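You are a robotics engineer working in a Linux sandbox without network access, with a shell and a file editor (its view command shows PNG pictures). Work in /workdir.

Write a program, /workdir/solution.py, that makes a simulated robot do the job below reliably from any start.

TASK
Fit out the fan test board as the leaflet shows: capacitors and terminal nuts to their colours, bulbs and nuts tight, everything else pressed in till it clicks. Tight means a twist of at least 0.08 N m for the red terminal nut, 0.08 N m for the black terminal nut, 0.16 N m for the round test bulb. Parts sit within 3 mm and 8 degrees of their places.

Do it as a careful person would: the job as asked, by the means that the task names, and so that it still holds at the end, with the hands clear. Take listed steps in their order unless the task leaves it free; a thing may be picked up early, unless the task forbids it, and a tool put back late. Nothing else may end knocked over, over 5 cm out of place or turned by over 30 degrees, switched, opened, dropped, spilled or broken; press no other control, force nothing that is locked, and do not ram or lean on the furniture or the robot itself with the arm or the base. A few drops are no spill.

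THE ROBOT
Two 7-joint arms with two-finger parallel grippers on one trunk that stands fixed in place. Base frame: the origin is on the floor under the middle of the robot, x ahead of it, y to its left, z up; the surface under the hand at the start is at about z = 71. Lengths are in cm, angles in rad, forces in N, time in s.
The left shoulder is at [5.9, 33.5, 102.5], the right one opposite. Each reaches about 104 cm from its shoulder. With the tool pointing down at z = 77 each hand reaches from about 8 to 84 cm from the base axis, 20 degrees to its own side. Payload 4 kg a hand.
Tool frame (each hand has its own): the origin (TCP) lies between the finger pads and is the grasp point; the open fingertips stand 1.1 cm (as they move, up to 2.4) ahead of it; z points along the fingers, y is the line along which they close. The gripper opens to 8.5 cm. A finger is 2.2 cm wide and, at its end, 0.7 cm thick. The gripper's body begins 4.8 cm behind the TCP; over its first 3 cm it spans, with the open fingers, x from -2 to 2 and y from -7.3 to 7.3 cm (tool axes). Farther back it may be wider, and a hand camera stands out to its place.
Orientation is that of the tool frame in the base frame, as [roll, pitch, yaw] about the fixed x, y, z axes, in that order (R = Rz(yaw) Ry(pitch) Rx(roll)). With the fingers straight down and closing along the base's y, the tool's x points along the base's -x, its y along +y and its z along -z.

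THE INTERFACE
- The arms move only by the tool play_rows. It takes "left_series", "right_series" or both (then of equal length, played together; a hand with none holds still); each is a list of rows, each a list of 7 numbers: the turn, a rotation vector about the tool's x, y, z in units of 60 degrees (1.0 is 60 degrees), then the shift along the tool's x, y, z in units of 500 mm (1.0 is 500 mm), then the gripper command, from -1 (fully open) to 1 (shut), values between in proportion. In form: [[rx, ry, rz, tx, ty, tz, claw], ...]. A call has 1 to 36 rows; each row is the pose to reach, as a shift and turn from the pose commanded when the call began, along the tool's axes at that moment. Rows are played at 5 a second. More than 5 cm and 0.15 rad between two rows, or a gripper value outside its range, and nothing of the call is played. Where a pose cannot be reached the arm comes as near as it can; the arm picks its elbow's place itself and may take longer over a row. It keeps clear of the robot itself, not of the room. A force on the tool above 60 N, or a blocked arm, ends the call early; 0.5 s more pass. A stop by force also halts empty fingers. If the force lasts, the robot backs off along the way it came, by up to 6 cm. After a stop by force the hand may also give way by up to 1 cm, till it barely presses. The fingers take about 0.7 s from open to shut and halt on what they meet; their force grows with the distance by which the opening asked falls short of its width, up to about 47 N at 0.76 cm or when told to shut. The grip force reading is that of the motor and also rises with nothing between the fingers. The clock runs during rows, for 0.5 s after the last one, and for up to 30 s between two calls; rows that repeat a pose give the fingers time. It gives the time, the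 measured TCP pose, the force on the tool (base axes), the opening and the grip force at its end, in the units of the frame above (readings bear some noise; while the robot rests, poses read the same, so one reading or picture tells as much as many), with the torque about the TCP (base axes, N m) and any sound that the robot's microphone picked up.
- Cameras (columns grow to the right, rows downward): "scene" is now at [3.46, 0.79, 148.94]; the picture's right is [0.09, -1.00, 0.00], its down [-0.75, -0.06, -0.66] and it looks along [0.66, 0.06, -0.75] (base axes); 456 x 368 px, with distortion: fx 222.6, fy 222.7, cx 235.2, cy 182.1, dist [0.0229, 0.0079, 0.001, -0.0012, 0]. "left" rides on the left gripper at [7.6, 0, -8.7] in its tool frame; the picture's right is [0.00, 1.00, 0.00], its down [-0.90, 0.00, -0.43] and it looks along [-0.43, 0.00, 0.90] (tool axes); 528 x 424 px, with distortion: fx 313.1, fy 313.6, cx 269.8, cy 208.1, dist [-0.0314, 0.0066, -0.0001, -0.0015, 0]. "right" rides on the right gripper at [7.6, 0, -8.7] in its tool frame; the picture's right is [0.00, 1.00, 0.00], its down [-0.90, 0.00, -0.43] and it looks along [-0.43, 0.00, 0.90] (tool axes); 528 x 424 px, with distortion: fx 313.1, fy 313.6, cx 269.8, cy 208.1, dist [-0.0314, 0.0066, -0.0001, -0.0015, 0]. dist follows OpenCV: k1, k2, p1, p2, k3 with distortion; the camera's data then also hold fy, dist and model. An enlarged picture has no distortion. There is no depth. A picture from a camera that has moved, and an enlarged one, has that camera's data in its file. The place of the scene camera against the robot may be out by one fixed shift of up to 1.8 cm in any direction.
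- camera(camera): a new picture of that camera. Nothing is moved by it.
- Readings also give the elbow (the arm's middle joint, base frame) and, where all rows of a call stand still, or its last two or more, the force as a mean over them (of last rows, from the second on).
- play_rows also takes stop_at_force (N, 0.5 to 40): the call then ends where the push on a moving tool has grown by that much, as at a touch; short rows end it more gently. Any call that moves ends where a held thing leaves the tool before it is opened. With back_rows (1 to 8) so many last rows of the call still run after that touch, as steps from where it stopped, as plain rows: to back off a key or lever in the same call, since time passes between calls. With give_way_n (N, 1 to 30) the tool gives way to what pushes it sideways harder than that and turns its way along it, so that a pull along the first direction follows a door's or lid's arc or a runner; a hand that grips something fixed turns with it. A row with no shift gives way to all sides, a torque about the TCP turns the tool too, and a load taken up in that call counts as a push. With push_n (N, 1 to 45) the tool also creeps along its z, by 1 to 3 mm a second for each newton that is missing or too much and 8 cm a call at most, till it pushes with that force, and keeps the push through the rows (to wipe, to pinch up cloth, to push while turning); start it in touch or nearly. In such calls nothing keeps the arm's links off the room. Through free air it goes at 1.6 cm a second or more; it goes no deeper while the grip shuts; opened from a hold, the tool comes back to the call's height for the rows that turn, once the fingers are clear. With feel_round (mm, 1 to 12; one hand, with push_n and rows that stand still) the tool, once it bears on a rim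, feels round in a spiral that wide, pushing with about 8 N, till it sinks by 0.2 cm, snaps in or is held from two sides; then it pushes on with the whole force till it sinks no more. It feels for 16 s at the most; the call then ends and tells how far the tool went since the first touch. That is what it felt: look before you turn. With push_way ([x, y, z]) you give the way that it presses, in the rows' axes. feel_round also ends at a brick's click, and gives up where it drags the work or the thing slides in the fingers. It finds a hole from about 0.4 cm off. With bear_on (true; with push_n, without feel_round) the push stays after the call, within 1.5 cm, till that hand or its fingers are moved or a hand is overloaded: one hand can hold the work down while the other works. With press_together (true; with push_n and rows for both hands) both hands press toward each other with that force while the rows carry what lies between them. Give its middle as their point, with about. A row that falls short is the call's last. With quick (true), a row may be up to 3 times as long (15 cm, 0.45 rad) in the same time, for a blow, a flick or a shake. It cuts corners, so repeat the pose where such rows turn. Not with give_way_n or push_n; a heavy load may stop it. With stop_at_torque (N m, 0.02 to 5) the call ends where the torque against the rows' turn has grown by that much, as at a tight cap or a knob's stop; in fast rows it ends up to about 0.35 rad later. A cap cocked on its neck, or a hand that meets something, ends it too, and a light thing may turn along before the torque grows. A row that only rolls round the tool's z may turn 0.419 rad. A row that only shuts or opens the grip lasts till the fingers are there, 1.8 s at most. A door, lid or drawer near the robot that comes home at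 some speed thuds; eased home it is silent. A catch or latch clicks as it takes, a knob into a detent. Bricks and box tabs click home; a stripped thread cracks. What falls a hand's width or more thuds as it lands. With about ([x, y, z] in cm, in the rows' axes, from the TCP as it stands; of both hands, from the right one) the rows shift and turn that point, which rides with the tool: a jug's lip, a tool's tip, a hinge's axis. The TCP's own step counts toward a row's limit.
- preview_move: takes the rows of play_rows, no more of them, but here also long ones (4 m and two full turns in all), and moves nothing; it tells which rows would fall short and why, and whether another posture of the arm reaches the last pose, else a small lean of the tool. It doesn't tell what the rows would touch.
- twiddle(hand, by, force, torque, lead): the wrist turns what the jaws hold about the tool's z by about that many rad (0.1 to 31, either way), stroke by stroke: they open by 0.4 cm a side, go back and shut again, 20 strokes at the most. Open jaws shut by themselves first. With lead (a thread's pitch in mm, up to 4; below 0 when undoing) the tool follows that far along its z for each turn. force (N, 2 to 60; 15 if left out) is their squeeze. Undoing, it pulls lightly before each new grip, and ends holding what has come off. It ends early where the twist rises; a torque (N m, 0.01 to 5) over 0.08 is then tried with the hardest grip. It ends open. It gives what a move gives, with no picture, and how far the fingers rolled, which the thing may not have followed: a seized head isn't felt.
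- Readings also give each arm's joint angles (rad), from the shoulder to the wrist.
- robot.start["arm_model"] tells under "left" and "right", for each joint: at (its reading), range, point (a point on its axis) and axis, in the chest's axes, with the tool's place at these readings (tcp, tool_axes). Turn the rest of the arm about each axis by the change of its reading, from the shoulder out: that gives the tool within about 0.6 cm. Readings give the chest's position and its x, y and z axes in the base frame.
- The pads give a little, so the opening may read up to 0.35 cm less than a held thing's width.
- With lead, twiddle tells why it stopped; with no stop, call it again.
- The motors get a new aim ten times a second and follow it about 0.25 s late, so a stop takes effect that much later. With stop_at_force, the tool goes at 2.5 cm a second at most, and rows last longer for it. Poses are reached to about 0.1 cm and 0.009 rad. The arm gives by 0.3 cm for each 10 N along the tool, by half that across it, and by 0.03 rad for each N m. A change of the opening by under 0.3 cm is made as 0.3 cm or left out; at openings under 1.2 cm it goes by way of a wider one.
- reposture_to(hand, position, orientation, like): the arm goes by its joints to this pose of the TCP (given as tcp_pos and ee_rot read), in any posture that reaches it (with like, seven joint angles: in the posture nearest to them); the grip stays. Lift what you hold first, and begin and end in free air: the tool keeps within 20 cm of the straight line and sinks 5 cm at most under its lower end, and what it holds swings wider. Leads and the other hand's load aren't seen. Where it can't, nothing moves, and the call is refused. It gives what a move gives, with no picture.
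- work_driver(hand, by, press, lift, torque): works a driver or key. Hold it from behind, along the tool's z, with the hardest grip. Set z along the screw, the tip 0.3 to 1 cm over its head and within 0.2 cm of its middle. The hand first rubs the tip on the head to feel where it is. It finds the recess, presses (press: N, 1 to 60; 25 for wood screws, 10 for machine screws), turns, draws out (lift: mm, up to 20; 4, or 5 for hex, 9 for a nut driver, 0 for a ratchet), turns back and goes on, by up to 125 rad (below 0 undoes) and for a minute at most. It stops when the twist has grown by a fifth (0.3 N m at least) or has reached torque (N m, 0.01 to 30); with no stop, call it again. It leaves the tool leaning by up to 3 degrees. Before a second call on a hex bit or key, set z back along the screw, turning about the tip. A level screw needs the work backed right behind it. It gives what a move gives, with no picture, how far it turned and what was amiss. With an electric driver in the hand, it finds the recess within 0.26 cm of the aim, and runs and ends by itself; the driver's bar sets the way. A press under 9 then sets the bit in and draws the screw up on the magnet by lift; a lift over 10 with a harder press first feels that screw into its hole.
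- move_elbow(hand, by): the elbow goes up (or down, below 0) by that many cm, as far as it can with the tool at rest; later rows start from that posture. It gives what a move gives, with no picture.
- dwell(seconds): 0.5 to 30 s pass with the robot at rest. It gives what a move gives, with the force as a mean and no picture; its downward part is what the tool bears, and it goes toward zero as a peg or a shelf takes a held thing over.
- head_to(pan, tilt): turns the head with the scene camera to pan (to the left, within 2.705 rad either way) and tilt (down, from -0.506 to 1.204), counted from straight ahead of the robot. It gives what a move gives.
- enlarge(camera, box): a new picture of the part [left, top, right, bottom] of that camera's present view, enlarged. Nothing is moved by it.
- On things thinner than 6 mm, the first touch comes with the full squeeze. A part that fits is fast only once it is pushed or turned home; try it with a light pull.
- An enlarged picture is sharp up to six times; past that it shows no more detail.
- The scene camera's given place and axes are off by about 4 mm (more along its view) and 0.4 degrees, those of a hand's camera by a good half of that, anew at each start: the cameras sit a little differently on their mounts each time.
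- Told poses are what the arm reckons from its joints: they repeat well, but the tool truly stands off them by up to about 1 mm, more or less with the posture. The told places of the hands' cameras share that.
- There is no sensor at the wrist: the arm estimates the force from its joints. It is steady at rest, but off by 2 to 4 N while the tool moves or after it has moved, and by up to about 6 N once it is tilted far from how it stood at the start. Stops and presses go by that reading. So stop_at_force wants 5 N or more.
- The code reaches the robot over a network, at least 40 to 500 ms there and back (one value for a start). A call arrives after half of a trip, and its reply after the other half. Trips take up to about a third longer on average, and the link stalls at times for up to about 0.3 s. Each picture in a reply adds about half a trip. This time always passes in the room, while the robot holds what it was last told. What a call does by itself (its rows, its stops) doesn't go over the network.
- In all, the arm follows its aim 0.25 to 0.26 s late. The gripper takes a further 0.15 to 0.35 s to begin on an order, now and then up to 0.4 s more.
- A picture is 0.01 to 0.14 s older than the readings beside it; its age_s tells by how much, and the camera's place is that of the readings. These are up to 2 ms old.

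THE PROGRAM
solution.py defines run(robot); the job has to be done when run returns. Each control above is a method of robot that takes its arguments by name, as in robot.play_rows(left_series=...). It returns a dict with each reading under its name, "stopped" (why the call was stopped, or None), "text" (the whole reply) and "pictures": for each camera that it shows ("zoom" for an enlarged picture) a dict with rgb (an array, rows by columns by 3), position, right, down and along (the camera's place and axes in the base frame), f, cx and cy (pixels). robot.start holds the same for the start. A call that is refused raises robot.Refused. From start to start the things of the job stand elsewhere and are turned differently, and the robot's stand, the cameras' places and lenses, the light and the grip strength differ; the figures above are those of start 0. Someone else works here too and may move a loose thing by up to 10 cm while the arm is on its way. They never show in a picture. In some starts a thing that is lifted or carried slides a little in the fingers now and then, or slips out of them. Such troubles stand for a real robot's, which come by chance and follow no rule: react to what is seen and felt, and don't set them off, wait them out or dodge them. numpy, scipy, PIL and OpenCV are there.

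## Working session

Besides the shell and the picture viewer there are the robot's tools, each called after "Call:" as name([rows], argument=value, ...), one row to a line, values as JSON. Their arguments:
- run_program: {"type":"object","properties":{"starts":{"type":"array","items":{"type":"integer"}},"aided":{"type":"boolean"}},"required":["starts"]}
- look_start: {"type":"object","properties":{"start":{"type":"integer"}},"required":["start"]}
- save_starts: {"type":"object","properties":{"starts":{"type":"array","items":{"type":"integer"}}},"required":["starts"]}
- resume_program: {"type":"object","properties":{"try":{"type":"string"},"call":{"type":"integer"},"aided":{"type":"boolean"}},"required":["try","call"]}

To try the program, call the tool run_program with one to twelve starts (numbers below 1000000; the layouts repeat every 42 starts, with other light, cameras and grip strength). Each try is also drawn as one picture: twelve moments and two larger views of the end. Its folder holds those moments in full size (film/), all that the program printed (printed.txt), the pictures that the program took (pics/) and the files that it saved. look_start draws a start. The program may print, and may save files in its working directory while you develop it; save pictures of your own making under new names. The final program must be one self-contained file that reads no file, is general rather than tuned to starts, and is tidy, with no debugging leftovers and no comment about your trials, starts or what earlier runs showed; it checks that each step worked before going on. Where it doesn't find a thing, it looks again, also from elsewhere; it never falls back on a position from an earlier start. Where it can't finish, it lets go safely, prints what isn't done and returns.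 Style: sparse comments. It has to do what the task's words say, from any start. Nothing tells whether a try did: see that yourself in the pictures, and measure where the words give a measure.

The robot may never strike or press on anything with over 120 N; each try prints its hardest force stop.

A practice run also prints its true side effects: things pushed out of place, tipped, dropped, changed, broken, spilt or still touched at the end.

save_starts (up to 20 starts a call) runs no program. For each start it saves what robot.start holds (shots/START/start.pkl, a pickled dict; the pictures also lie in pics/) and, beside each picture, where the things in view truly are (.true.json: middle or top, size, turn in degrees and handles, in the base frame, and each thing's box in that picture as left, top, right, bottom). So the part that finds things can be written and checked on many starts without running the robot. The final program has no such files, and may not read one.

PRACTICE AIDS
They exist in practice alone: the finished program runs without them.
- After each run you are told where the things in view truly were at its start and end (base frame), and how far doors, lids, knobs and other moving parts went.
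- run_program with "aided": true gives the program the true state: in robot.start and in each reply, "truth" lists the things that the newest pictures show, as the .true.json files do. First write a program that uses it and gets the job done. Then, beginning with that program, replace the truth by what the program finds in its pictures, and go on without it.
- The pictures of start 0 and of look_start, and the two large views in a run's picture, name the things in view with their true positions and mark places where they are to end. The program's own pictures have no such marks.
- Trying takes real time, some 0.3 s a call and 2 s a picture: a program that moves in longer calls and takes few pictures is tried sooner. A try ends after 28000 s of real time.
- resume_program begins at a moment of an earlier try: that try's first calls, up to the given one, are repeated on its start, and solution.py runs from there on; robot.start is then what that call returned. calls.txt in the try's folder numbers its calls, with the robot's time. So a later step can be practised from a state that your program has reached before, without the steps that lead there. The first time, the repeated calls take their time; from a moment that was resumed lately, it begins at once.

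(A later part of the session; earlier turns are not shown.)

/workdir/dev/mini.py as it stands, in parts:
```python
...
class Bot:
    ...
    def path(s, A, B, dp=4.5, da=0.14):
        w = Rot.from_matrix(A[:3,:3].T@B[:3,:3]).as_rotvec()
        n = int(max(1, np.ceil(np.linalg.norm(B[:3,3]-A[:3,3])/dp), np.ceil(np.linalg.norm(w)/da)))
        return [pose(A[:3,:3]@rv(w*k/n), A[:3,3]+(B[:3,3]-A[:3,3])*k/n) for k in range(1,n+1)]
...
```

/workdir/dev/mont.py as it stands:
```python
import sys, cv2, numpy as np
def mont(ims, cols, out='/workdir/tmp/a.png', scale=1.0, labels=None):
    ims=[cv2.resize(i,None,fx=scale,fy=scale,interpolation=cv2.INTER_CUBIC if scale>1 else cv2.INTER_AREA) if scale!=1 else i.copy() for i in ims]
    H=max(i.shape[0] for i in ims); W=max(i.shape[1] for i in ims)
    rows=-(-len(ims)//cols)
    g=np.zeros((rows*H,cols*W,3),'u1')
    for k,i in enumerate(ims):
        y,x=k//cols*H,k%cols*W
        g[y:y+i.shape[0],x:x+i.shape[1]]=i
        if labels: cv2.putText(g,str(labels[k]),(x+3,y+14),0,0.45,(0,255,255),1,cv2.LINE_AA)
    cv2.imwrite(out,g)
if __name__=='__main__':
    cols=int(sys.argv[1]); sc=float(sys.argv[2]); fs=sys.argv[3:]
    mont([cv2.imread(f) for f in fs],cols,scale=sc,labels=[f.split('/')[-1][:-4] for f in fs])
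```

View /workdir/tmp/a.png

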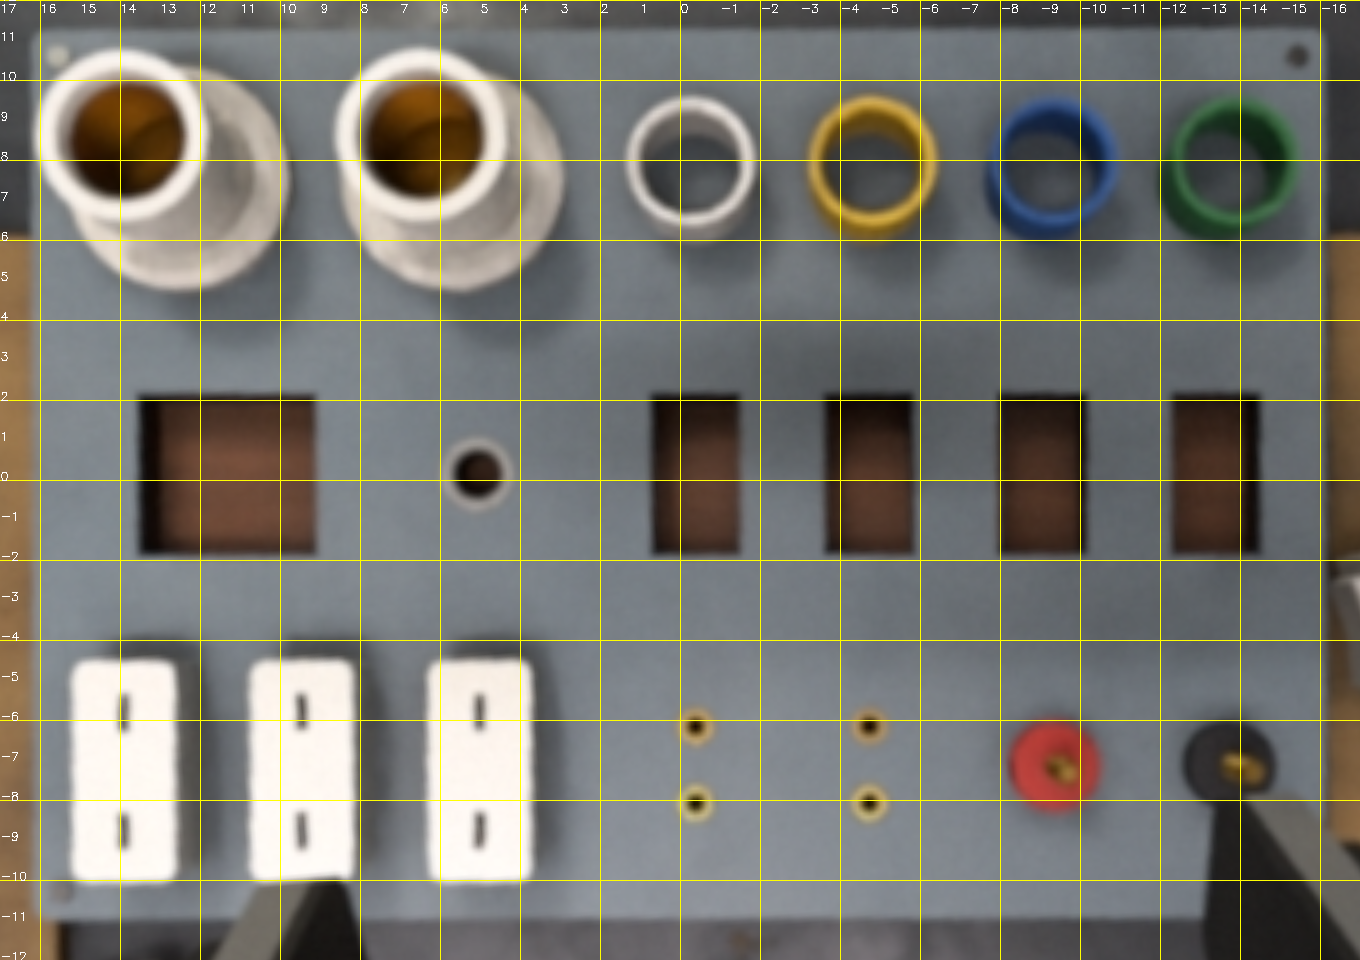

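```bash
cd /workdir && cat > dev/a_geom.py <<'EOF'
"""Fits out the fan test board: finds the parts with the hand cameras, turns them upright and seats them."""
import itertools

import cv2
import numpy as np
from scipy.spatial import ConvexHull
from scipy.spatial.transform import Rotation

DEG = np.pi / 180
EX, EY, EZ = np.eye(3)


# ---------------------------------------------------------------- poses

def unit(v):
    v = np.asarray(v, float)
    return v / (np.linalg.norm(v, axis=-1, keepdims=True) + 1e-12)


def turn(v):
    return Rotation.from_rotvec(v).as_matrix()


def rotvec(R):
    return Rotation.from_matrix(R).as_rotvec()


def angle(a, b):
    return float(np.arccos(np.clip(unit(a) @ unit(b), -1, 1)))


def swing(a, b):
    """The shortest rotation that takes direction a to direction b."""
    return turn(unit(np.cross(a, b)) * angle(a, b))


def pose(R=None, p=(0, 0, 0)):
    R = np.eye(3) if R is None else np.asarray(R)
    p = np.asarray(p, float)
    T = np.zeros(np.broadcast_shapes(R.shape[:-2], p.shape[:-1]) + (4, 4))
    T[..., :3, :3], T[..., :3, 3], T[..., 3, 3] = R, p, 1
    return T


def shift(x=0.0, y=0.0, z=0.0):
    return pose(None, (x, y, z))


def moved(T, d):
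    return pose(T[:3, :3], T[:3, 3] + d)


def inv(T):
    Rt = np.swapaxes(T[..., :3, :3], -1, -2)
    return pose(Rt, -(Rt @ T[..., :3, 3:])[..., 0])


def apply(T, P):
    return P @ np.swapaxes(T[..., :3, :3], -1, -2) + (T[:3, 3] if T.ndim == 2 else T[..., None, :3, 3])


def frame(z, y):
    z = unit(z)
    y = unit(y - z * (z @ y))
    return np.stack([np.cross(y, z), y, z], 1)


def gap(A, B):
    return float(np.linalg.norm(A[:3, 3] - B[:3, 3])), float(np.linalg.norm(rotvec(A[:3, :3].T @ B[:3, :3])))


def between(A, B, t):
    return pose(A[:3, :3] @ turn(rotvec(A[:3, :3].T @ B[:3, :3]) * t), A[:3, 3] + (B[:3, 3] - A[:3, 3]) * t)


def spaced(length, step, least=1):
    n = max(least, int(round(length / step + 0.013)))
    return (np.arange(n) + 0.5) / n


# ---------------------------------------------------------------- shapes

class Shape:
    """A rigid thing made of convex pieces, with the edges and the coloured skin that a camera sees of it."""

    def __init__(self, step=0.22):
        self.step = step
        self.hulls, self.corners, self.edge_rows, self.limb_rows, self.skin_rows = [], [], [], [], []

    def _hull(self, V):
        planes = ConvexHull(V).equations
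        self.hulls.append(planes[np.unique(planes.round(4), axis=0, return_index=True)[1]])
        self.corners.append(np.asarray(V))

    def _edges(self, P, T, n1, n2, colour, radius=0.0, flat=False):
        rows = np.zeros((len(P), 15))
        for k, v in enumerate((P, T, n1, n2)):
            rows[:, 3 * k:3 * k + 3] = v
        rows[:, 12:] = radius, flat, COLOURS.index(colour)
        self.edge_rows.append(rows)

    def _skin(self, P, n, colour):
        rows = np.zeros((len(P), 7))
        rows[:, :3], rows[:, 3:6], rows[:, 6] = P, n, COLOURS.index(colour)
        self.skin_rows.append(rows)

    def line(self, a, b, n1, n2, colour, radius=0.0, flat=False):
        a, b = np.asarray(a, float), np.asarray(b, float)
        t = spaced(np.linalg.norm(b - a), self.step)[:, None]
        self._edges(a + (b - a) * t, unit(b - a), n1, n2, colour, radius, flat)

    def block(self, size, centre, colour, radius=0.0, R=np.eye(3), edges=True):
        half, centre = np.array(size) / 2, np.asarray(centre, float)
        self._hull(centre + (np.array(list(itertools.product((-1, 1), repeat=3))) * half) @ R.T)
        if not edges:
            return self
        core = R * (half - radius)
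        for i, j, k in ((0, 1, 2), (1, 2, 0), (2, 0, 1)):
            for a, b in itertools.product((-1, 1), repeat=2):
                mid = centre + a * core[:, j] + b * core[:, k]
                self.line(mid - core[:, i], mid + core[:, i], a * R[:, j], b * R[:, k], colour, radius)
            u, v = (2 * spaced(size[m], 2.2 * self.step) - 1 for m in (j, k))
            grid = np.array([s * core[:, j] + t * core[:, k] for s in u for t in v])
            for a in (-1, 1):
                self._skin(centre + a * half[i] * R[:, i] + grid, a * R[:, i], colour)
        return self

    def _round(self, r, step):
        phi = 2 * np.pi * spaced(2 * np.pi * r, step, 8)
        return np.stack([np.cos(phi), np.sin(phi), 0 * phi], 1)

    def lathe(self, profile, colour, at=(0, 0), hull=True, bare=()):
        """A solid of revolution; the profile lists (radius, height) from the bottom up."""
        at = np.array([*at, 0.0])
        pts = np.array([(0, profile[0][1]), *profile, (0, profile[-1][1])], float)
        d = np.diff(pts, axis=0)
        normals = unit(np.stack([d[:, 1], -d[:, 0]], 1))
        if hull:
            self._hull(np.concatenate([at + self._round(1, 0.39) * r + z * EZ for r, z in profile]))
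        for k, (nr, nz) in enumerate(normals):
            length = np.linalg.norm(d[k])
            if k and pts[k, 0] > 0.1 and normals[k - 1] @ normals[k] < 0.9:
                e = self._round(pts[k, 0], self.step)
                self._edges(at + e * pts[k, 0] + pts[k, 1] * EZ, np.cross(EZ, e),
                            e * normals[k - 1, 0] + EZ * normals[k - 1, 1], e * nr + EZ * nz, colour)
            if length < 0.05:
                continue
            if nr > 0.05:
                for r, z in pts[k] + d[k] * spaced(length, self.step)[:, None]:
                    self.limb_rows += [[*at[:2], r, z, nr, nz, side, COLOURS.index(colour)] for side in (-1, 1)]
            if k not in bare and length > 0.25:
                for r, z in pts[k] + d[k] * spaced(length, 2.2 * self.step)[:, None]:
                    e = self._round(r, 2.2 * self.step)
                    self._skin(at + e * r + z * EZ, e * nr + EZ * nz, colour)
        return self

    def disc(self, r, z, colour, at=(0, 0), up=1, skin=True):
        """A round mark or the mouth of a hole on a level face."""
        e, at = self._round(r, self.step), np.array([*at, z])
        self._edges(at + e * r, np.cross(EZ, e), up * EZ, up * EZ, colour, flat=True)
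        if skin:
            self._skin(at + self._round(r / 2, self.step) * r / 2, up * EZ, colour)
        return self

    def window(self, size, centre, colour, corner=0.0):
        """A rectangular mark or the mouth of a slot on a level face."""
        half = np.array([*size, 0.0]) / 2
        for i, a in itertools.product((0, 1), (-1, 1)):
            mid, along = centre + a * half * np.eye(3)[i], (half - corner) * np.eye(3)[1 - i]
            self.line(mid - along, mid + along, EZ, EZ, colour, flat=True)
        return self

    def finish(self):
        def outside(P):
            return ~np.any([(P @ h[:, :3].T + h[:, 3]).max(1) < -0.01 for h in self.hulls], 0)

        def stack(rows, n):
            return np.vstack([np.zeros((0, n))] + [np.atleast_2d(r) for r in rows])

        e, s = stack(self.edge_rows, 15), stack(self.skin_rows, 7)
        self.edges = e[outside(e[:, :3] + unit(e[:, 6:9] + e[:, 9:12]) * (e[:, 12:13] + 0.05))]
        self.skin = s[outside(s[:, :3] + s[:, 3:6] * 0.05)]
        self.limbs = stack(self.limb_rows, 8)
        self.points = np.concatenate(self.corners)
        self.low, self.high = self.points.min(0), self.points.max(0)
        self.middle = (self.low + self.high) / 2
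        self.reach = np.linalg.norm(self.points - self.middle, axis=1).max()
        return self

    def hides(self, P, eye, margin=0.03):
        """Which points lie behind or inside the shape, seen from eye; a negative margin grows the shape."""
        hidden, ray = np.zeros(len(P), bool), eye - P
        for h in self.hulls:
            d, v = P @ h[:, :3].T + h[:, 3] + margin, ray @ h[:, :3].T
            t = -d / np.where(np.abs(v) < 1e-9, 1e-9, v)
            hidden |= np.where(v < 0, t, 0).max(1).clip(0) < np.where(v >= 0, t, 1).min(1).clip(None, 1)
        return hidden

    def distance(self, P):
        return np.min([(P @ h[:, :3].T + h[:, 3]).max(-1) for h in self.hulls], 0)

    def contour(self, eye, every=1):
        """Per eye: edge points, their outward normals across the view, their role and their colour.

        The role is 0 for unseen, 1 for a crease, 2 for a mark and 3 for the outline."""
        eye = eye[..., None, :]
        e, m = self.edges[::every], self.limbs[(np.arange(len(self.limbs)) // 2) % every == 0]
        ray = unit(eye - e[:, :3])
        s1, s2 = (ray * e[:, 6:9]).sum(-1), (ray * e[:, 9:12]).sum(-1)
        rim = (s1 > 0) != (s2 > 0)
        role = np.where(rim, 3, np.where(np.minimum(s1, s2) > 0.12, 1 + e[:, 13], 0))
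        out = unit(np.where(rim, np.abs(s2), 1)[..., None] * e[:, 6:9]
                   + np.where(rim, np.abs(s1), 1)[..., None] * e[:, 9:12])
        across = np.cross(e[:, 3:6], ray)
        role = np.where((across ** 2).sum(-1) > 0.08, role, 0)
        across = unit(across) * np.where((across * out).sum(-1) < 0, -1, 1)[..., None]
        d = eye[..., :2] - m[:, :2]
        rho = np.linalg.norm(d, axis=-1) + 1e-9
        c = (m[:, 2] - m[:, 5] / m[:, 4] * (eye[..., 2] - m[:, 3])) / rho
        phi = np.arctan2(d[..., 1], d[..., 0]) + m[:, 6] * np.arccos(c.clip(-1, 1))
        cos, sin = np.cos(phi), np.sin(phi)
        limb = np.stack([m[:, 0] + m[:, 2] * cos, m[:, 1] + m[:, 2] * sin, m[:, 3] + 0 * cos], -1)
        normal = np.stack([m[:, 4] * cos, m[:, 4] * sin, m[:, 5] + 0 * cos], -1)
        return (np.concatenate([e[:, :3] + out * e[:, 12:13], limb], -2), np.concatenate([across, normal], -2),
                np.concatenate([role, np.where(np.abs(c) < 0.995, 3, 0)], -1).astype(int),
                np.concatenate([e[:, 14], m[:, 7]]).astype(int))


COLOURS = ["any", "white", "cream", "black", "red", "yellow", "blue", "green", "brass", "steel", "brown", "plate"]
EOF
cat > dev/measure.py <<'EOF'
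import sys,pickle; sys.path.insert(0,'/workdir/dev')
from a_geom import *
from mont import mont
class View:
    def __init__(s,p):
        s.rgb=p['rgb']; s.R=np.stack([p['right'],p['down'],p['along']],1); s.R=Rotation.from_matrix(s.R).as_matrix(); s.p=np.array(p['position'],float)
        s.f,s.cx,s.cy=p['f'],p['cx'],p['cy']; assert 'dist' not in p
        s.img=cv2.GaussianBlur(np.log(s.rgb.astype('f4')+25),(0,0),0.7)
        s.R0,s.p0=s.R,s.p
    def project(s,P):
        c=(P-s.p)@s.R; return np.stack([c[...,0]/c[...,2]*s.f+s.cx, c[...,1]/c[...,2]*s.f+s.cy],-1).astype('f4')
    def sample(s,P):
        uv=s.project(P); return cv2.remap(s.img,uv,None,cv2.INTER_LINEAR,borderMode=cv2.BORDER_REPLICATE), ((uv>2)&(uv<np.array(s.rgb.shape[1::-1])-3)).all(-1)
def search(v,X,M,rng):
    px=np.linalg.norm(X-v.p,axis=1).mean()/v.f
    n=int(max(4,min(20,rng/px))); step=max(px,rng/n); ss=np.arange(-n-1,n+2)*step
    tang=unit(np.cross(M,X-v.p))
    prof=0
    for k in (-2,0,2):
        a,ok=v.sample(X[:,None]+M[:,None]*ss[:,None]+tang[:,None]*k*px); prof=prof+a/3
    g=np.linalg.norm(prof[:,2:]-prof[:,:-2],axis=-1); s=ss[1:-1]
    peak=(g[:,1:-1]>=g[:,2:])&(g[:,1:-1]>g[:,:-2])
    sc=peak*np.sqrt(g[:,1:-1])*np.exp(-0.5*(s[1:-1]/(rng*0.6))**2)
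    k=sc.argmax(1)+1; i=np.arange(len(k))
    a,b,c=g[i,k-1],g[i,k],g[i,k+1]
    off=s[k]+step*0.5*(a-c)/np.minimum(a-2*b+c,-1e-6)
    w=ok.all(1)*(sc.max(1)>0)*np.clip((b-0.04)/0.15,0,1)
    return np.where(w>0,off,0),w
def visible(sh,T,v):
    eye=apply(inv(T),v.p); P,M,role,_=sh.contour(eye)
    idx=np.nonzero(role)[0]
    idx=idx[~sh.hides(P[idx]+M[idx]*0.04*(role[idx]==3)[:,None]+unit(eye-P[idx])*0.15,eye)]
    return idx,P,M,role
def draw(v,items,sc=1):
    im=cv2.resize(v.rgb[...,::-1],None,fx=sc,fy=sc).copy()
    for sh,T in items:
        idx,P,M,role=visible(sh,T,v)
        for q,r in zip(v.project(apply(T,P[idx])),role[idx]):
            cv2.circle(im,(int((q[0]+.5)*sc*16-8),int((q[1]+.5)*sc*16-8)),20,[0,(255,255,0),(0,255,255),(0,255,0)][r],-1,cv2.LINE_AA,4)
    return im
def measure(build,par,inst,free,ranges=(0.5,0.4,0.3,0.2,0.15,0.1,0.08,0.06,0.06),calib=None,ownshift=False,fixpose=False):
    "inst: list of [T, views]"
    par=dict(par)
    for it,rng in enumerate(ranges):
        sh=build(**par); fr=free if it>=2 else []
        alts=[build(**{**par,k:par[k]+1e-4}) for k in fr]
        nv=sum(len(vs) for _,vs in inst)
        N=6*len(inst)+len(fr)+6+2*nv; rows=[];rhs=[];ws=[]; kv=0
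        for j,(T,vs) in enumerate(inst):
            for v in vs:
                kv+=1
                idx,P,M,role=visible(sh,T,v); X=apply(T,P[idx]); Mw=M[idx]@T[:3,:3].T
                off,w=search(v,X,Mw,rng); w=w*np.where(role[idx]==1,0.2,1)
                J=np.zeros((len(idx),N)); J[:,6*j:6*j+3]=Mw; J[:,6*j+3:6*j+6]=np.cross(X-T[:3,3],Mw)
                eye=apply(inv(T),v.p)
                for k,a in enumerate(alts):
                    P2=a.contour(eye)[0]
                    if len(P2)==len(P): J[:,6*len(inst)+k]=np.clip(((P2-P)[idx]*M[idx]).sum(1)/1e-4,-20,20)
                o=6*len(inst)+len(fr)
                if calib is not None: J[:,o:o+3]=-Mw@v.R; J[:,o+3:o+6]=-np.cross(X-v.p,Mw)@v.R
                if ownshift: J[:,o+4+2*kv:o+6+2*kv]=-Mw@v.R[:,:2]
                rows.append(J);rhs.append(off);ws.append(w)
        J=np.vstack(rows);r=np.concatenate(rhs);w0=np.concatenate(ws); d=np.zeros(N)
        reg=np.full(N,0.05); reg[N-2*nv:]=1.0
        if fixpose: reg[:6*len(inst)]=1e6
        for _ in range(5):
            e=r-J@d; w=w0/(1+(e/(rng*0.25))**2)**2
            d=np.linalg.solve(J.T@(J*w[:,None])+np.diag(reg),J.T@(w*r))
        kv=0
        for j,I in enumerate(inst):
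            I[0]=pose(turn(d[6*j+3:6*j+6])@I[0][:3,:3],I[0][:3,3]+d[6*j:6*j+3])
            for v in I[1]:
                kv+=1
                if calib is not None: v.p=v.p+v.R@d[o:o+3]; v.R=v.R@turn(d[o+3:o+6])
                if ownshift: v.p=v.p+v.R[:,:2]@d[o+4+2*kv:o+6+2*kv]
        if calib is not None: calib+=d[o:o+6]
        for k,n in enumerate(fr): par[n]+=d[6*len(inst)+k]
    print('rms',np.sqrt((w*e*e).sum()/w.sum()).round(4),'n',int(w.sum()),{k:round(float(x),3) for k,x in par.items()})
    for T,_ in inst: print('   ',T[:3,3].round(2),Rotation.from_matrix(T[:3,:3]).as_euler('xyz',degrees=True).round(1))
    return par
def L(d,*names): 
    import os
    return [View(pickle.load(open(f'/workdir/runs/{d}/z_{n}.pkl','rb'))) for n in names if os.path.exists(f'/workdir/runs/{d}/z_{n}.pkl')]
EOF
cat > tmp/mb.py <<'EOF'
import sys; sys.path.insert(0,'/workdir/dev')
from measure import *
def board(y0,pitch,sl,sw,rl,rw,ry,ly,lr,lr2,row,fy,fp,fl,fw,fh,fs,fsl,fsw,kp,kr,kr2,tr,th,sr,sh,cr,ci,ch,by1,by2,br,bh,bi,fr,flh,row2):
    s=Shape(0.25)
    s.block((22,32,1.5),(0,0,-0.75),'plate',edges=False)
    s.window((22,32),np.zeros(3),'plate',0.6)
    for k in range(4):
        y=y0-k*pitch
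        s.window((sl,sw),np.array([0,y,0]),'any')
        s.lathe([(cr,0),(cr,ch)],'white',(row,y)); s.disc(ci,ch,'any',(row,y))
        if k<2:
            for x in (-row2-kp,-row2+kp): s.disc(kr,0.01,'any',(x,y)); s.disc(kr2,0.01,'any',(x,y))
        else:
            s.lathe([(tr,0),(tr,th)],'red',(-row2,y)); s.lathe([(sr,th),(sr,sh-0.06),(sr-0.06,sh)],'brass',(-row2,y))
    s.window((rl,rw),np.array([0,ry,0]),'any')
    s.disc(lr,0.01,'any',(0,ly)); s.disc(lr2,0.01,'any',(0,ly))
    for k in range(3):
        y=fy+k*fp
        s.block((fl,fw,fh),(-row2,y,fh/2),'white',edges=False); s.window((fl,fw),np.array([-row2,y,fh]),'white',0.4)
        for x in (-row2-fs,-row2+fs): s.window((fsl,fsw),np.array([x,y,fh]),'any')
    for y in (by1,by2):
        s.lathe([(fr,0),(fr,flh)],'white',(row,y)); s.lathe([(br,flh),(br,bh)],'white',(row,y)); s.disc(bi,bh,'any',(row,y))
    return s.finish()
par=dict(y0=-0.4,pitch=4.3,sl=4.02,sw=2.22,rl=4.02,rw=4.42,ry=11.2,ly=5.0,lr=0.55,lr2=0.85,row=7.2,row2=7.2,fy=4.7,fp=4.2,fl=5.2,fw=2.5,fh=1.2,fs=1.4,fsl=0.9,fsw=0.2,kp=0.95,kr=0.22,kr2=0.42,tr=1.1,th=0.3,sr=0.3,sh=1.5,cr=1.5,ci=1.25,ch=1.5,by1=5.4,by2=12.3,br=1.9,bh=3.0,bi=1.4,fr=2.7,flh=0.5)
vs=L('006_start0',*[f'B{k}_{i}{j}' for k in range(4) for i in range(2) for j in range(3)])
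inst=[[shift(60.5,-1,75.5),vs]]
cal=np.zeros(6)
par=measure(board,par,inst,list(par),ranges=(0.5,0.4,0.4,0.3,0.25,0.2,0.15,0.1,0.08,0.06,0.06),calib=cal); print(cal.round(4))
par=measure(board,par,inst,list(par),ranges=(0.08,0.06,0.06,0.06,0.05),ownshift=True)
for v in vs: print((v.R0.T@(v.p-v.p0)).round(2), end=' ')
sh=board(**par)
mont([draw(v,[(sh,inst[0][0])]) for v in [vs[i] for i in (6,7,8,9,10,11,15,16,17)]],3)
EOF
time python3 tmp/mb.py
```

```text
rms 0.0065 n 5122 {'y0': -0.397, 'pitch': 4.296, 'sl': 4.005, 'sw': 2.211, 'rl': 4.014, 'rw': 4.409, 'ry': 11.189, 'ly': 5.005, 'lr': 0.596, 'lr2': 0.898, 'row': 7.195, 'row2': 7.191, 'fy': 4.604, 'fp': 4.19, 'fl': 5.226, 'fw': 2.429, 'fh': 1.423, 'fs': 1.398, 'fsl': 0.836, 'fsw': 0.218, 'kp': 0.949, 'kr': 0.189, 'kr2': 0.405, 'tr': 1.106, 'th': 0.668, 'sr': 0.224, 'sh': 1.606, 'cr': 1.498, 'ci': 1.218, 'ch': 1.32, 'by1': 5.497, 'by2': 12.185, 'br': 1.904, 'bh': 2.919, 'bi': 1.471, 'fr': 2.702, 'flh': 0.396}
    [60.62 -1.12 75.55] [ 0.  -0.   0.1]
[-0.0183  0.0013 -0.0697  0.0005  0.0028  0.0004]
rms 0.0045 n 5790 {'y0': -0.398, 'pitch': 4.295, 'sl': 4.006, 'sw': 2.21, 'rl': 4.013, 'rw': 4.409, 'ry': 11.187, 'ly': 5.006, 'lr': 0.594, 'lr2': 0.895, 'row': 7.191, 'row2': 7.191, 'fy': 4.598, 'fp': 4.192, 'fl': 5.224, 'fw': 2.431, 'fh': 1.417, 'fs': 1.398, 'fsl': 0.837, 'fsw': 0.215, 'kp': 0.948, 'kr': 0.19, 'kr2': 0.407, 'tr': 1.102, 'th': 0.667, 'sr': 0.224, 'sh': 1.603, 'cr': 1.495, 'ci': 1.216, 'ch': 1.307, 'by1': 5.496, 'by2': 12.185, 'br': 1.904, 'bh': 2.921, 'bi': 1.469, 'fr': 2.7, 'flh': 0.401}
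    [60.63 -1.11 75.55] [ 0.  -0.   0.1]
[-0.    0.01 -0.07] [ 0.01  0.01 -0.07] [ 0.    0.01 -0.07] [-0.    0.03 -0.07] [ 0.    0.03 -0.07] [ 0.    0.02 -0.07] [-0.02  0.01 -0.07] [-0.02  0.02 -0.07] [-0.02  0.02 -0.07] [-0.02  0.02 -0.07] [-0.02  0.02 -0.07] [-0.02  0.02 -0.07] [-0.01 -0.01 -0.07] [-0.01 -0.01 -0.07] [-0.   -0.01 -0.07] [-0.02 -0.01 -0.07] [-0.02 -0.01 -0.07] [-0.01 -0.01 -0.07] [-0.03 -0.03 -0.07] [-0.01 -0.02 -0.07] [-0.02 -0.01 -0.07] [-0.04 -0.   -0.07] [-0.02 -0.   -0.07] [-0.02 -0.01 -0.07] 
real	0m20.683s
user	0m23.279s
sys	0m0.558s
```

View /workdir/tmp/a.png

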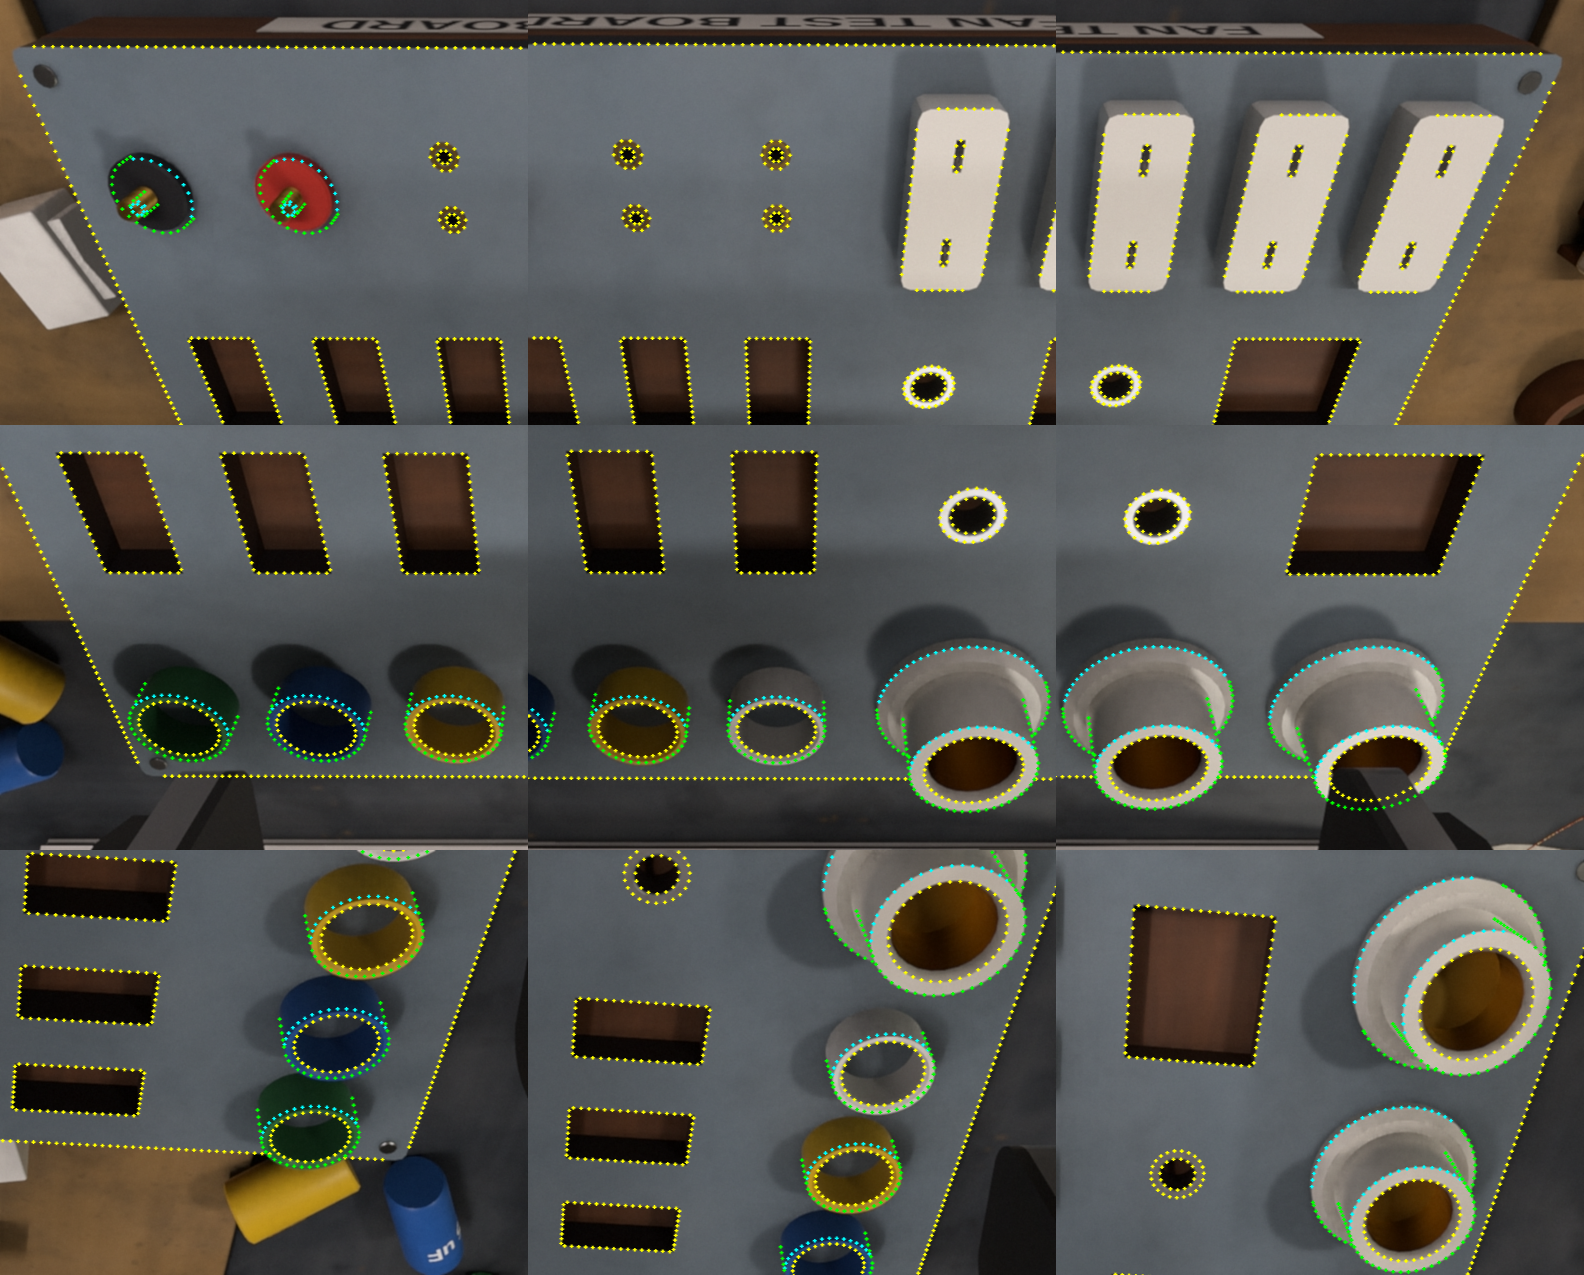

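```bash
cd /workdir && cat > tmp/mp.py <<'EOF'
import sys; sys.path.insert(0,'/workdir/dev')
from measure import *
d='005_start0'
def V(n,ks=(0,1,2)):
    vs=L(d,*[f'{n}_{k}' for k in ks])
    return vs
def calR(vs):
    for v in vs: v.p=v.p+v.R@np.array([-0.0183,0.0013,-0.0697]); v.R=v.R@turn([0.0005,0.0028,0.0004])
    return vs
E=lambda *a: Rotation.from_euler('xyz',a,degrees=True).as_matrix()
def at(sh,R,c): return pose(R,np.array(c)-R@sh.middle)
ims=[]
def go(build,par,specs,free=None):
    sh=build(**par); inst=[]
    for Rs,c,vs in specs:
        best=None
        for R in Rs:
            T=at(sh,R,c); I=[[T,vs]]
            import io,contextlib
            with contextlib.redirect_stdout(io.StringIO()): measure(build,par,I,[],ranges=(0.6,0.5,0.4,0.3,0.2,0.15))
            T=I[0][0]; s=0;n=0
            for v in vs:
                idx,P,M,role=visible(sh,T,v); off,w=search(v,apply(T,P[idx]),M[idx]@T[:3,:3].T,0.15); s+=(w*np.exp(-(off/0.06)**2)).sum(); n+=len(w)
            if best is None or s/n>best[0]: best=(s/n,T)
        inst.append([best[1],vs])
    par=measure(build,par,inst,free or list(par),ranges=(0.3,0.3,0.25,0.2,0.15,0.12,0.1,0.08,0.06,0.06,0.05),ownshift=True)
    sh=build(**par)
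    for T,vs in inst: ims.extend(draw(v,[(sh,T)]) for v in vs)
def lying(step=30,rolls=(90,)): return [E(r,0,y) for y in range(0,360,step) for r in rolls]
def rocker(l,w,h,rad,tl,tw,tz,ta,tx):
    s=Shape(0.15).block((l,w,h),(0,0,h/2),'white',rad)
    for k in (-1,1): s.block((tl,tw,0.6),(k*tx,0,tz),'white',0.0,turn([0,-k*ta,0]))
    return s.finish()
which=sys.argv[1]
if which=='r':
    go(rocker,dict(l=4,w=2.2,h=2.6,rad=0.06,tl=1.6,tw=1.6,tz=2.65,ta=0.16,tx=0.75),[([E(0,0,0)],[56.3,-28.5,73.35],calR(V('rockB'))),([E(90,0,11),E(90,0,191)],[57,-20.6,72.9],calR(V('rockA',(1,2))))])
    def reg(l,w,h,rad,sr,sh,c): return Shape(0.15).block((l,w,h),(0,0,h/2),'cream',rad).lathe([(sr,h),(sr,sh-c),(sr-c,sh)],'steel').finish()
    go(reg,dict(l=4,w=4.4,h=2.6,rad=0.06,sr=0.3,sh=3.8,c=0.07),[([E(0,0,60)],[50.1,-25.9,73.7],calR(V('reg')))])
    def knob(r0,r1,h1,r2,h,rd): return Shape(0.15).lathe([(r0,0),(r1,h1),(r2,h)],'black').disc(rd,h,'steel').finish()
    go(knob,dict(r0=1.3,r1=1.2,h1=1.6,r2=1.0,h=1.8,rd=0.75),[([E(-26,0,y) for y in (-20,0,20)],[43.8,-17.9,72.3],calR(V('knob')))])
    def lens(sr,sh,c,r,h1,r2,h2,r3,h): return Shape(0.12).lathe([(sr-c,0),(sr,c),(sr,sh)],'black').lathe([(r,sh),(r,h1),(r2,h2),(r3,h)],'red').finish()
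    go(lens,dict(sr=0.55,sh=1.0,c=0.1,r=0.85,h1=2.1,r2=0.6,h2=2.45,r3=0.1,h=2.6),[(lying(),[42,-38.1,72.65],calR(V('lens')))],['sr','sh','c','r','h1','r2','h'])
    def cap(r,h,c,rd): return Shape(0.15).lathe([(r,0),(r,h-c),(r-c,h)],'yellow').disc(rd,h,'black').finish()
    go(cap,dict(r=1.2,h=4.6,c=0.12,rd=0.95),[(lying(20,(77,)),[69.2,-23.1,72.6],calR(V('capY',(1,2))))])
else:
    def fuse(l,w,h,rad,hl,hw,hh,hr,bx,bl,bw):
        s=Shape(0.12).block((l,w,h),(0,0,h/2),'white',rad).block((hl,hw,hh-h+0.6),(0,0,(hh+h-0.6)/2),'white',hr)
        for k in (-1,1): s.block((bw,0.12,bl+0.2),(k*bx,0,0.1-bl/2),'brass')
        return s.finish()
    go(fuse,dict(l=4.6,w=2,h=1.4,rad=0.3,hl=3.4,hw=1.2,hh=2.4,hr=0.3,bx=1.4,bl=1.1,bw=0.85),[([E(90,0,-11),E(90,0,169)],[44.9,14.5,72],V('fuseA',(0,1))),([E(0,0,0)],[54.7,21.5,73.7],V('fuseB',(0,1)))])
    def link(l,w,h,rad,px,pr,pl):
        s=Shape(0.12).block((l,w,h),(0,0,h/2),'black',rad)
        for k in (-1,1): s.lathe([(pr*0.4,-pl),(pr,-pl+0.2),(pr,0.1)],'brass',(k*px,0))
        return s.finish()
    go(link,dict(l=3.2,w=1.4,h=2.2,rad=0.25,px=0.95,pr=0.2,pl=1.3),[([E(90,0,63),E(90,0,243)],[49.9,38.7,72.5],V('linkA',(0,1))),(lying(15),[41.6,22.7,72.5],V('linkB',(0,1)))])
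    def nut(r,h,ri): return Shape(0.12).lathe([(r,0),(r,h)],'red').disc(ri,h,'any').finish()
    go(nut,dict(r=1.1,h=1.4,ri=0.35),[([E(0,0,0)],[42.3,28.2,72.5],V('nutR',(0,1))),([E(0,0,0)],[48.5,21.2,72.5],V('nutK',(0,1)))])
    def bulb(R,zc,rb,hb,rn,zn,r0,z0,r1):
        a=np.radians(np.arange(-45,90,11.0))
        return Shape(0.15).lathe([(r0,0),(rb,z0),(rb,hb)],'steel').lathe([(r1,hb),(rn,zn)],'white').lathe([(R*np.cos(t),zc+R*np.sin(t)) for t in a],'white').finish()
    go(bulb,dict(R=2.25,zc=5.3,rb=1.3,hb=2.3,rn=1.55,zn=3.7,r0=0.6,z0=0.5,r1=1.25),[(lying(15,(78,)),[48.3,29.5,74],V('bulb',(0,1))),([E(0,0,0)],[62.6,34.6,75.6],V('bulbB',(1,)))])
mont(ims,5,scale=0.62)
EOF
python3 tmp/mp.py r; cp tmp/a.png tmp/b.png; python3 tmp/mp.py l
```

```text
rms 0.0033 n 553 {'l': 4.017, 'w': 2.214, 'h': 2.627, 'rad': 0.135, 'tl': 1.461, 'tw': 1.573, 'tz': 2.705, 'ta': 0.13, 'tx': 0.8}
    [ 56.32 -28.51  71.67] [-0.  -0.   0.1]
    [ 57.34 -22.06  72.83] [  90.4    0.2 -166.2]
rms 0.0028 n 376 {'l': 4.013, 'w': 4.412, 'h': 2.603, 'rad': 0.094, 'sr': 0.295, 'sh': 3.808, 'c': 0.075}
    [ 50.14 -25.93  71.62] [-0.  -0.  60.3]
rms 0.0042 n 227 {'r0': 1.282, 'r1': 1.233, 'h1': 1.735, 'r2': 1.043, 'h': 1.865, 'rd': 0.793}
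    [ 43.81 -18.39  71.78] [-24.6   7.7  16.3]
rms 0.0049 n 164 {'sr': 0.6, 'sh': 0.993, 'c': 0.108, 'r': 0.846, 'h1': 2.015, 'r2': 0.617, 'h2': 2.45, 'r3': 0.1, 'h': 2.561}
    [ 43.02 -37.34  72.52] [ 89.9   0.2 -52.8]
rms 0.0047 n 204 {'r': 1.21, 'h': 4.56, 'c': 0.23, 'rd': 0.979}
    [ 71.07 -21.97  72.06] [ 76.6  -4.7 -58.6]/workdir/dev/measure.py:15: RuntimeWarning: Mean of empty slice.
  px=np.linalg.norm(X-v.p,axis=1).mean()/v.f
numpy/_core/_methods.py:144: RuntimeWarning: invalid value encountered in scalar divide
  ret = ret.dtype.type(ret / rcount)
Traceback (most recent call last):
  File "/workdir/tmp/mp.py", line 50, in <module>
    go(fuse,dict(l=4.6,w=2,h=1.4,rad=0.3,hl=3.4,hw=1.2,hh=2.4,hr=0.3,bx=1.4,bl=1.1,bw=0.85),[([E(90,0,-11),E(90,0,169)],[44.9,14.5,72],V('fuseA',(0,1))),([E(0,0,0)],[54.7,21.5,73.7],V('fuseB',(0,1)))])
    ~~^^^^^^^^^^^^^^^^^^^^^^^^^^^^^^^^^^^^^^^^^^^^^^^^^^^^^^^^^^^^^^^^^^^^^^^^^^^^^^^^^^^^^^^^^^^^^^^^^^^^^^^^^^^^^^^^^^^^^^^^^^^^^^^^^^^^^^^^^^^^^^^^^^^^^^^^^^^^^^^^^^^^^^^^^^^^^^^^^^^^^^^^^^^^^^^^^^^
  File "/workdir/tmp/mp.py", line 20, in go
    with contextlib.redirect_stdout(io.StringIO()): measure(build,par,I,[],ranges=(0.6,0.5,0.4,0.3,0.2,0.15))
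                                                    ~~~~~~~^^^^^^^^^^^^^^^^^^^^^^^^^^^^^^^^^^^^^^^^^^^^^^^^^^
  File "/workdir/dev/measure.py", line 53, in measure
    off,w=search(v,X,Mw,rng); w=w*np.where(role[idx]==1,0.2,1)
          ~~~~~~^^^^^^^^^^^^
  File "/workdir/dev/measure.py", line 20, in search
    a,ok=v.sample(X[:,None]+M[:,None]*ss[:,None]+tang[:,None]*k*px); prof=prof+a/3
         ~~~~~~~~^^^^^^^^^^^^^^^^^^^^^^^^^^^^^^^^^^^^^^^^^^^^^^^^^^
  File "/workdir/dev/measure.py", line 13, in sample
    uv=s.project(P); return cv2.remap(s.img,uv,None,cv2.INTER_LINEAR,borderMode=cv2.BORDER_REPLICATE), ((uv>2)&(uv<np.array(s.rgb.shape[1::-1])-3)).all(-1)
                            ~~~~~~~~~^^^^^^^^^^^^^^^^^^^^^^^^^^^^^^^^^^^^^^^^^^^^^^^^^^^^^^^^^^^^^^^^
cv2.error: OpenCV(4.12.0) /io/opencv/modules/imgproc/src/imgwarp.cpp:1703: error: (-215:Assertion failed) !_map1.empty() in function 'remap'
```

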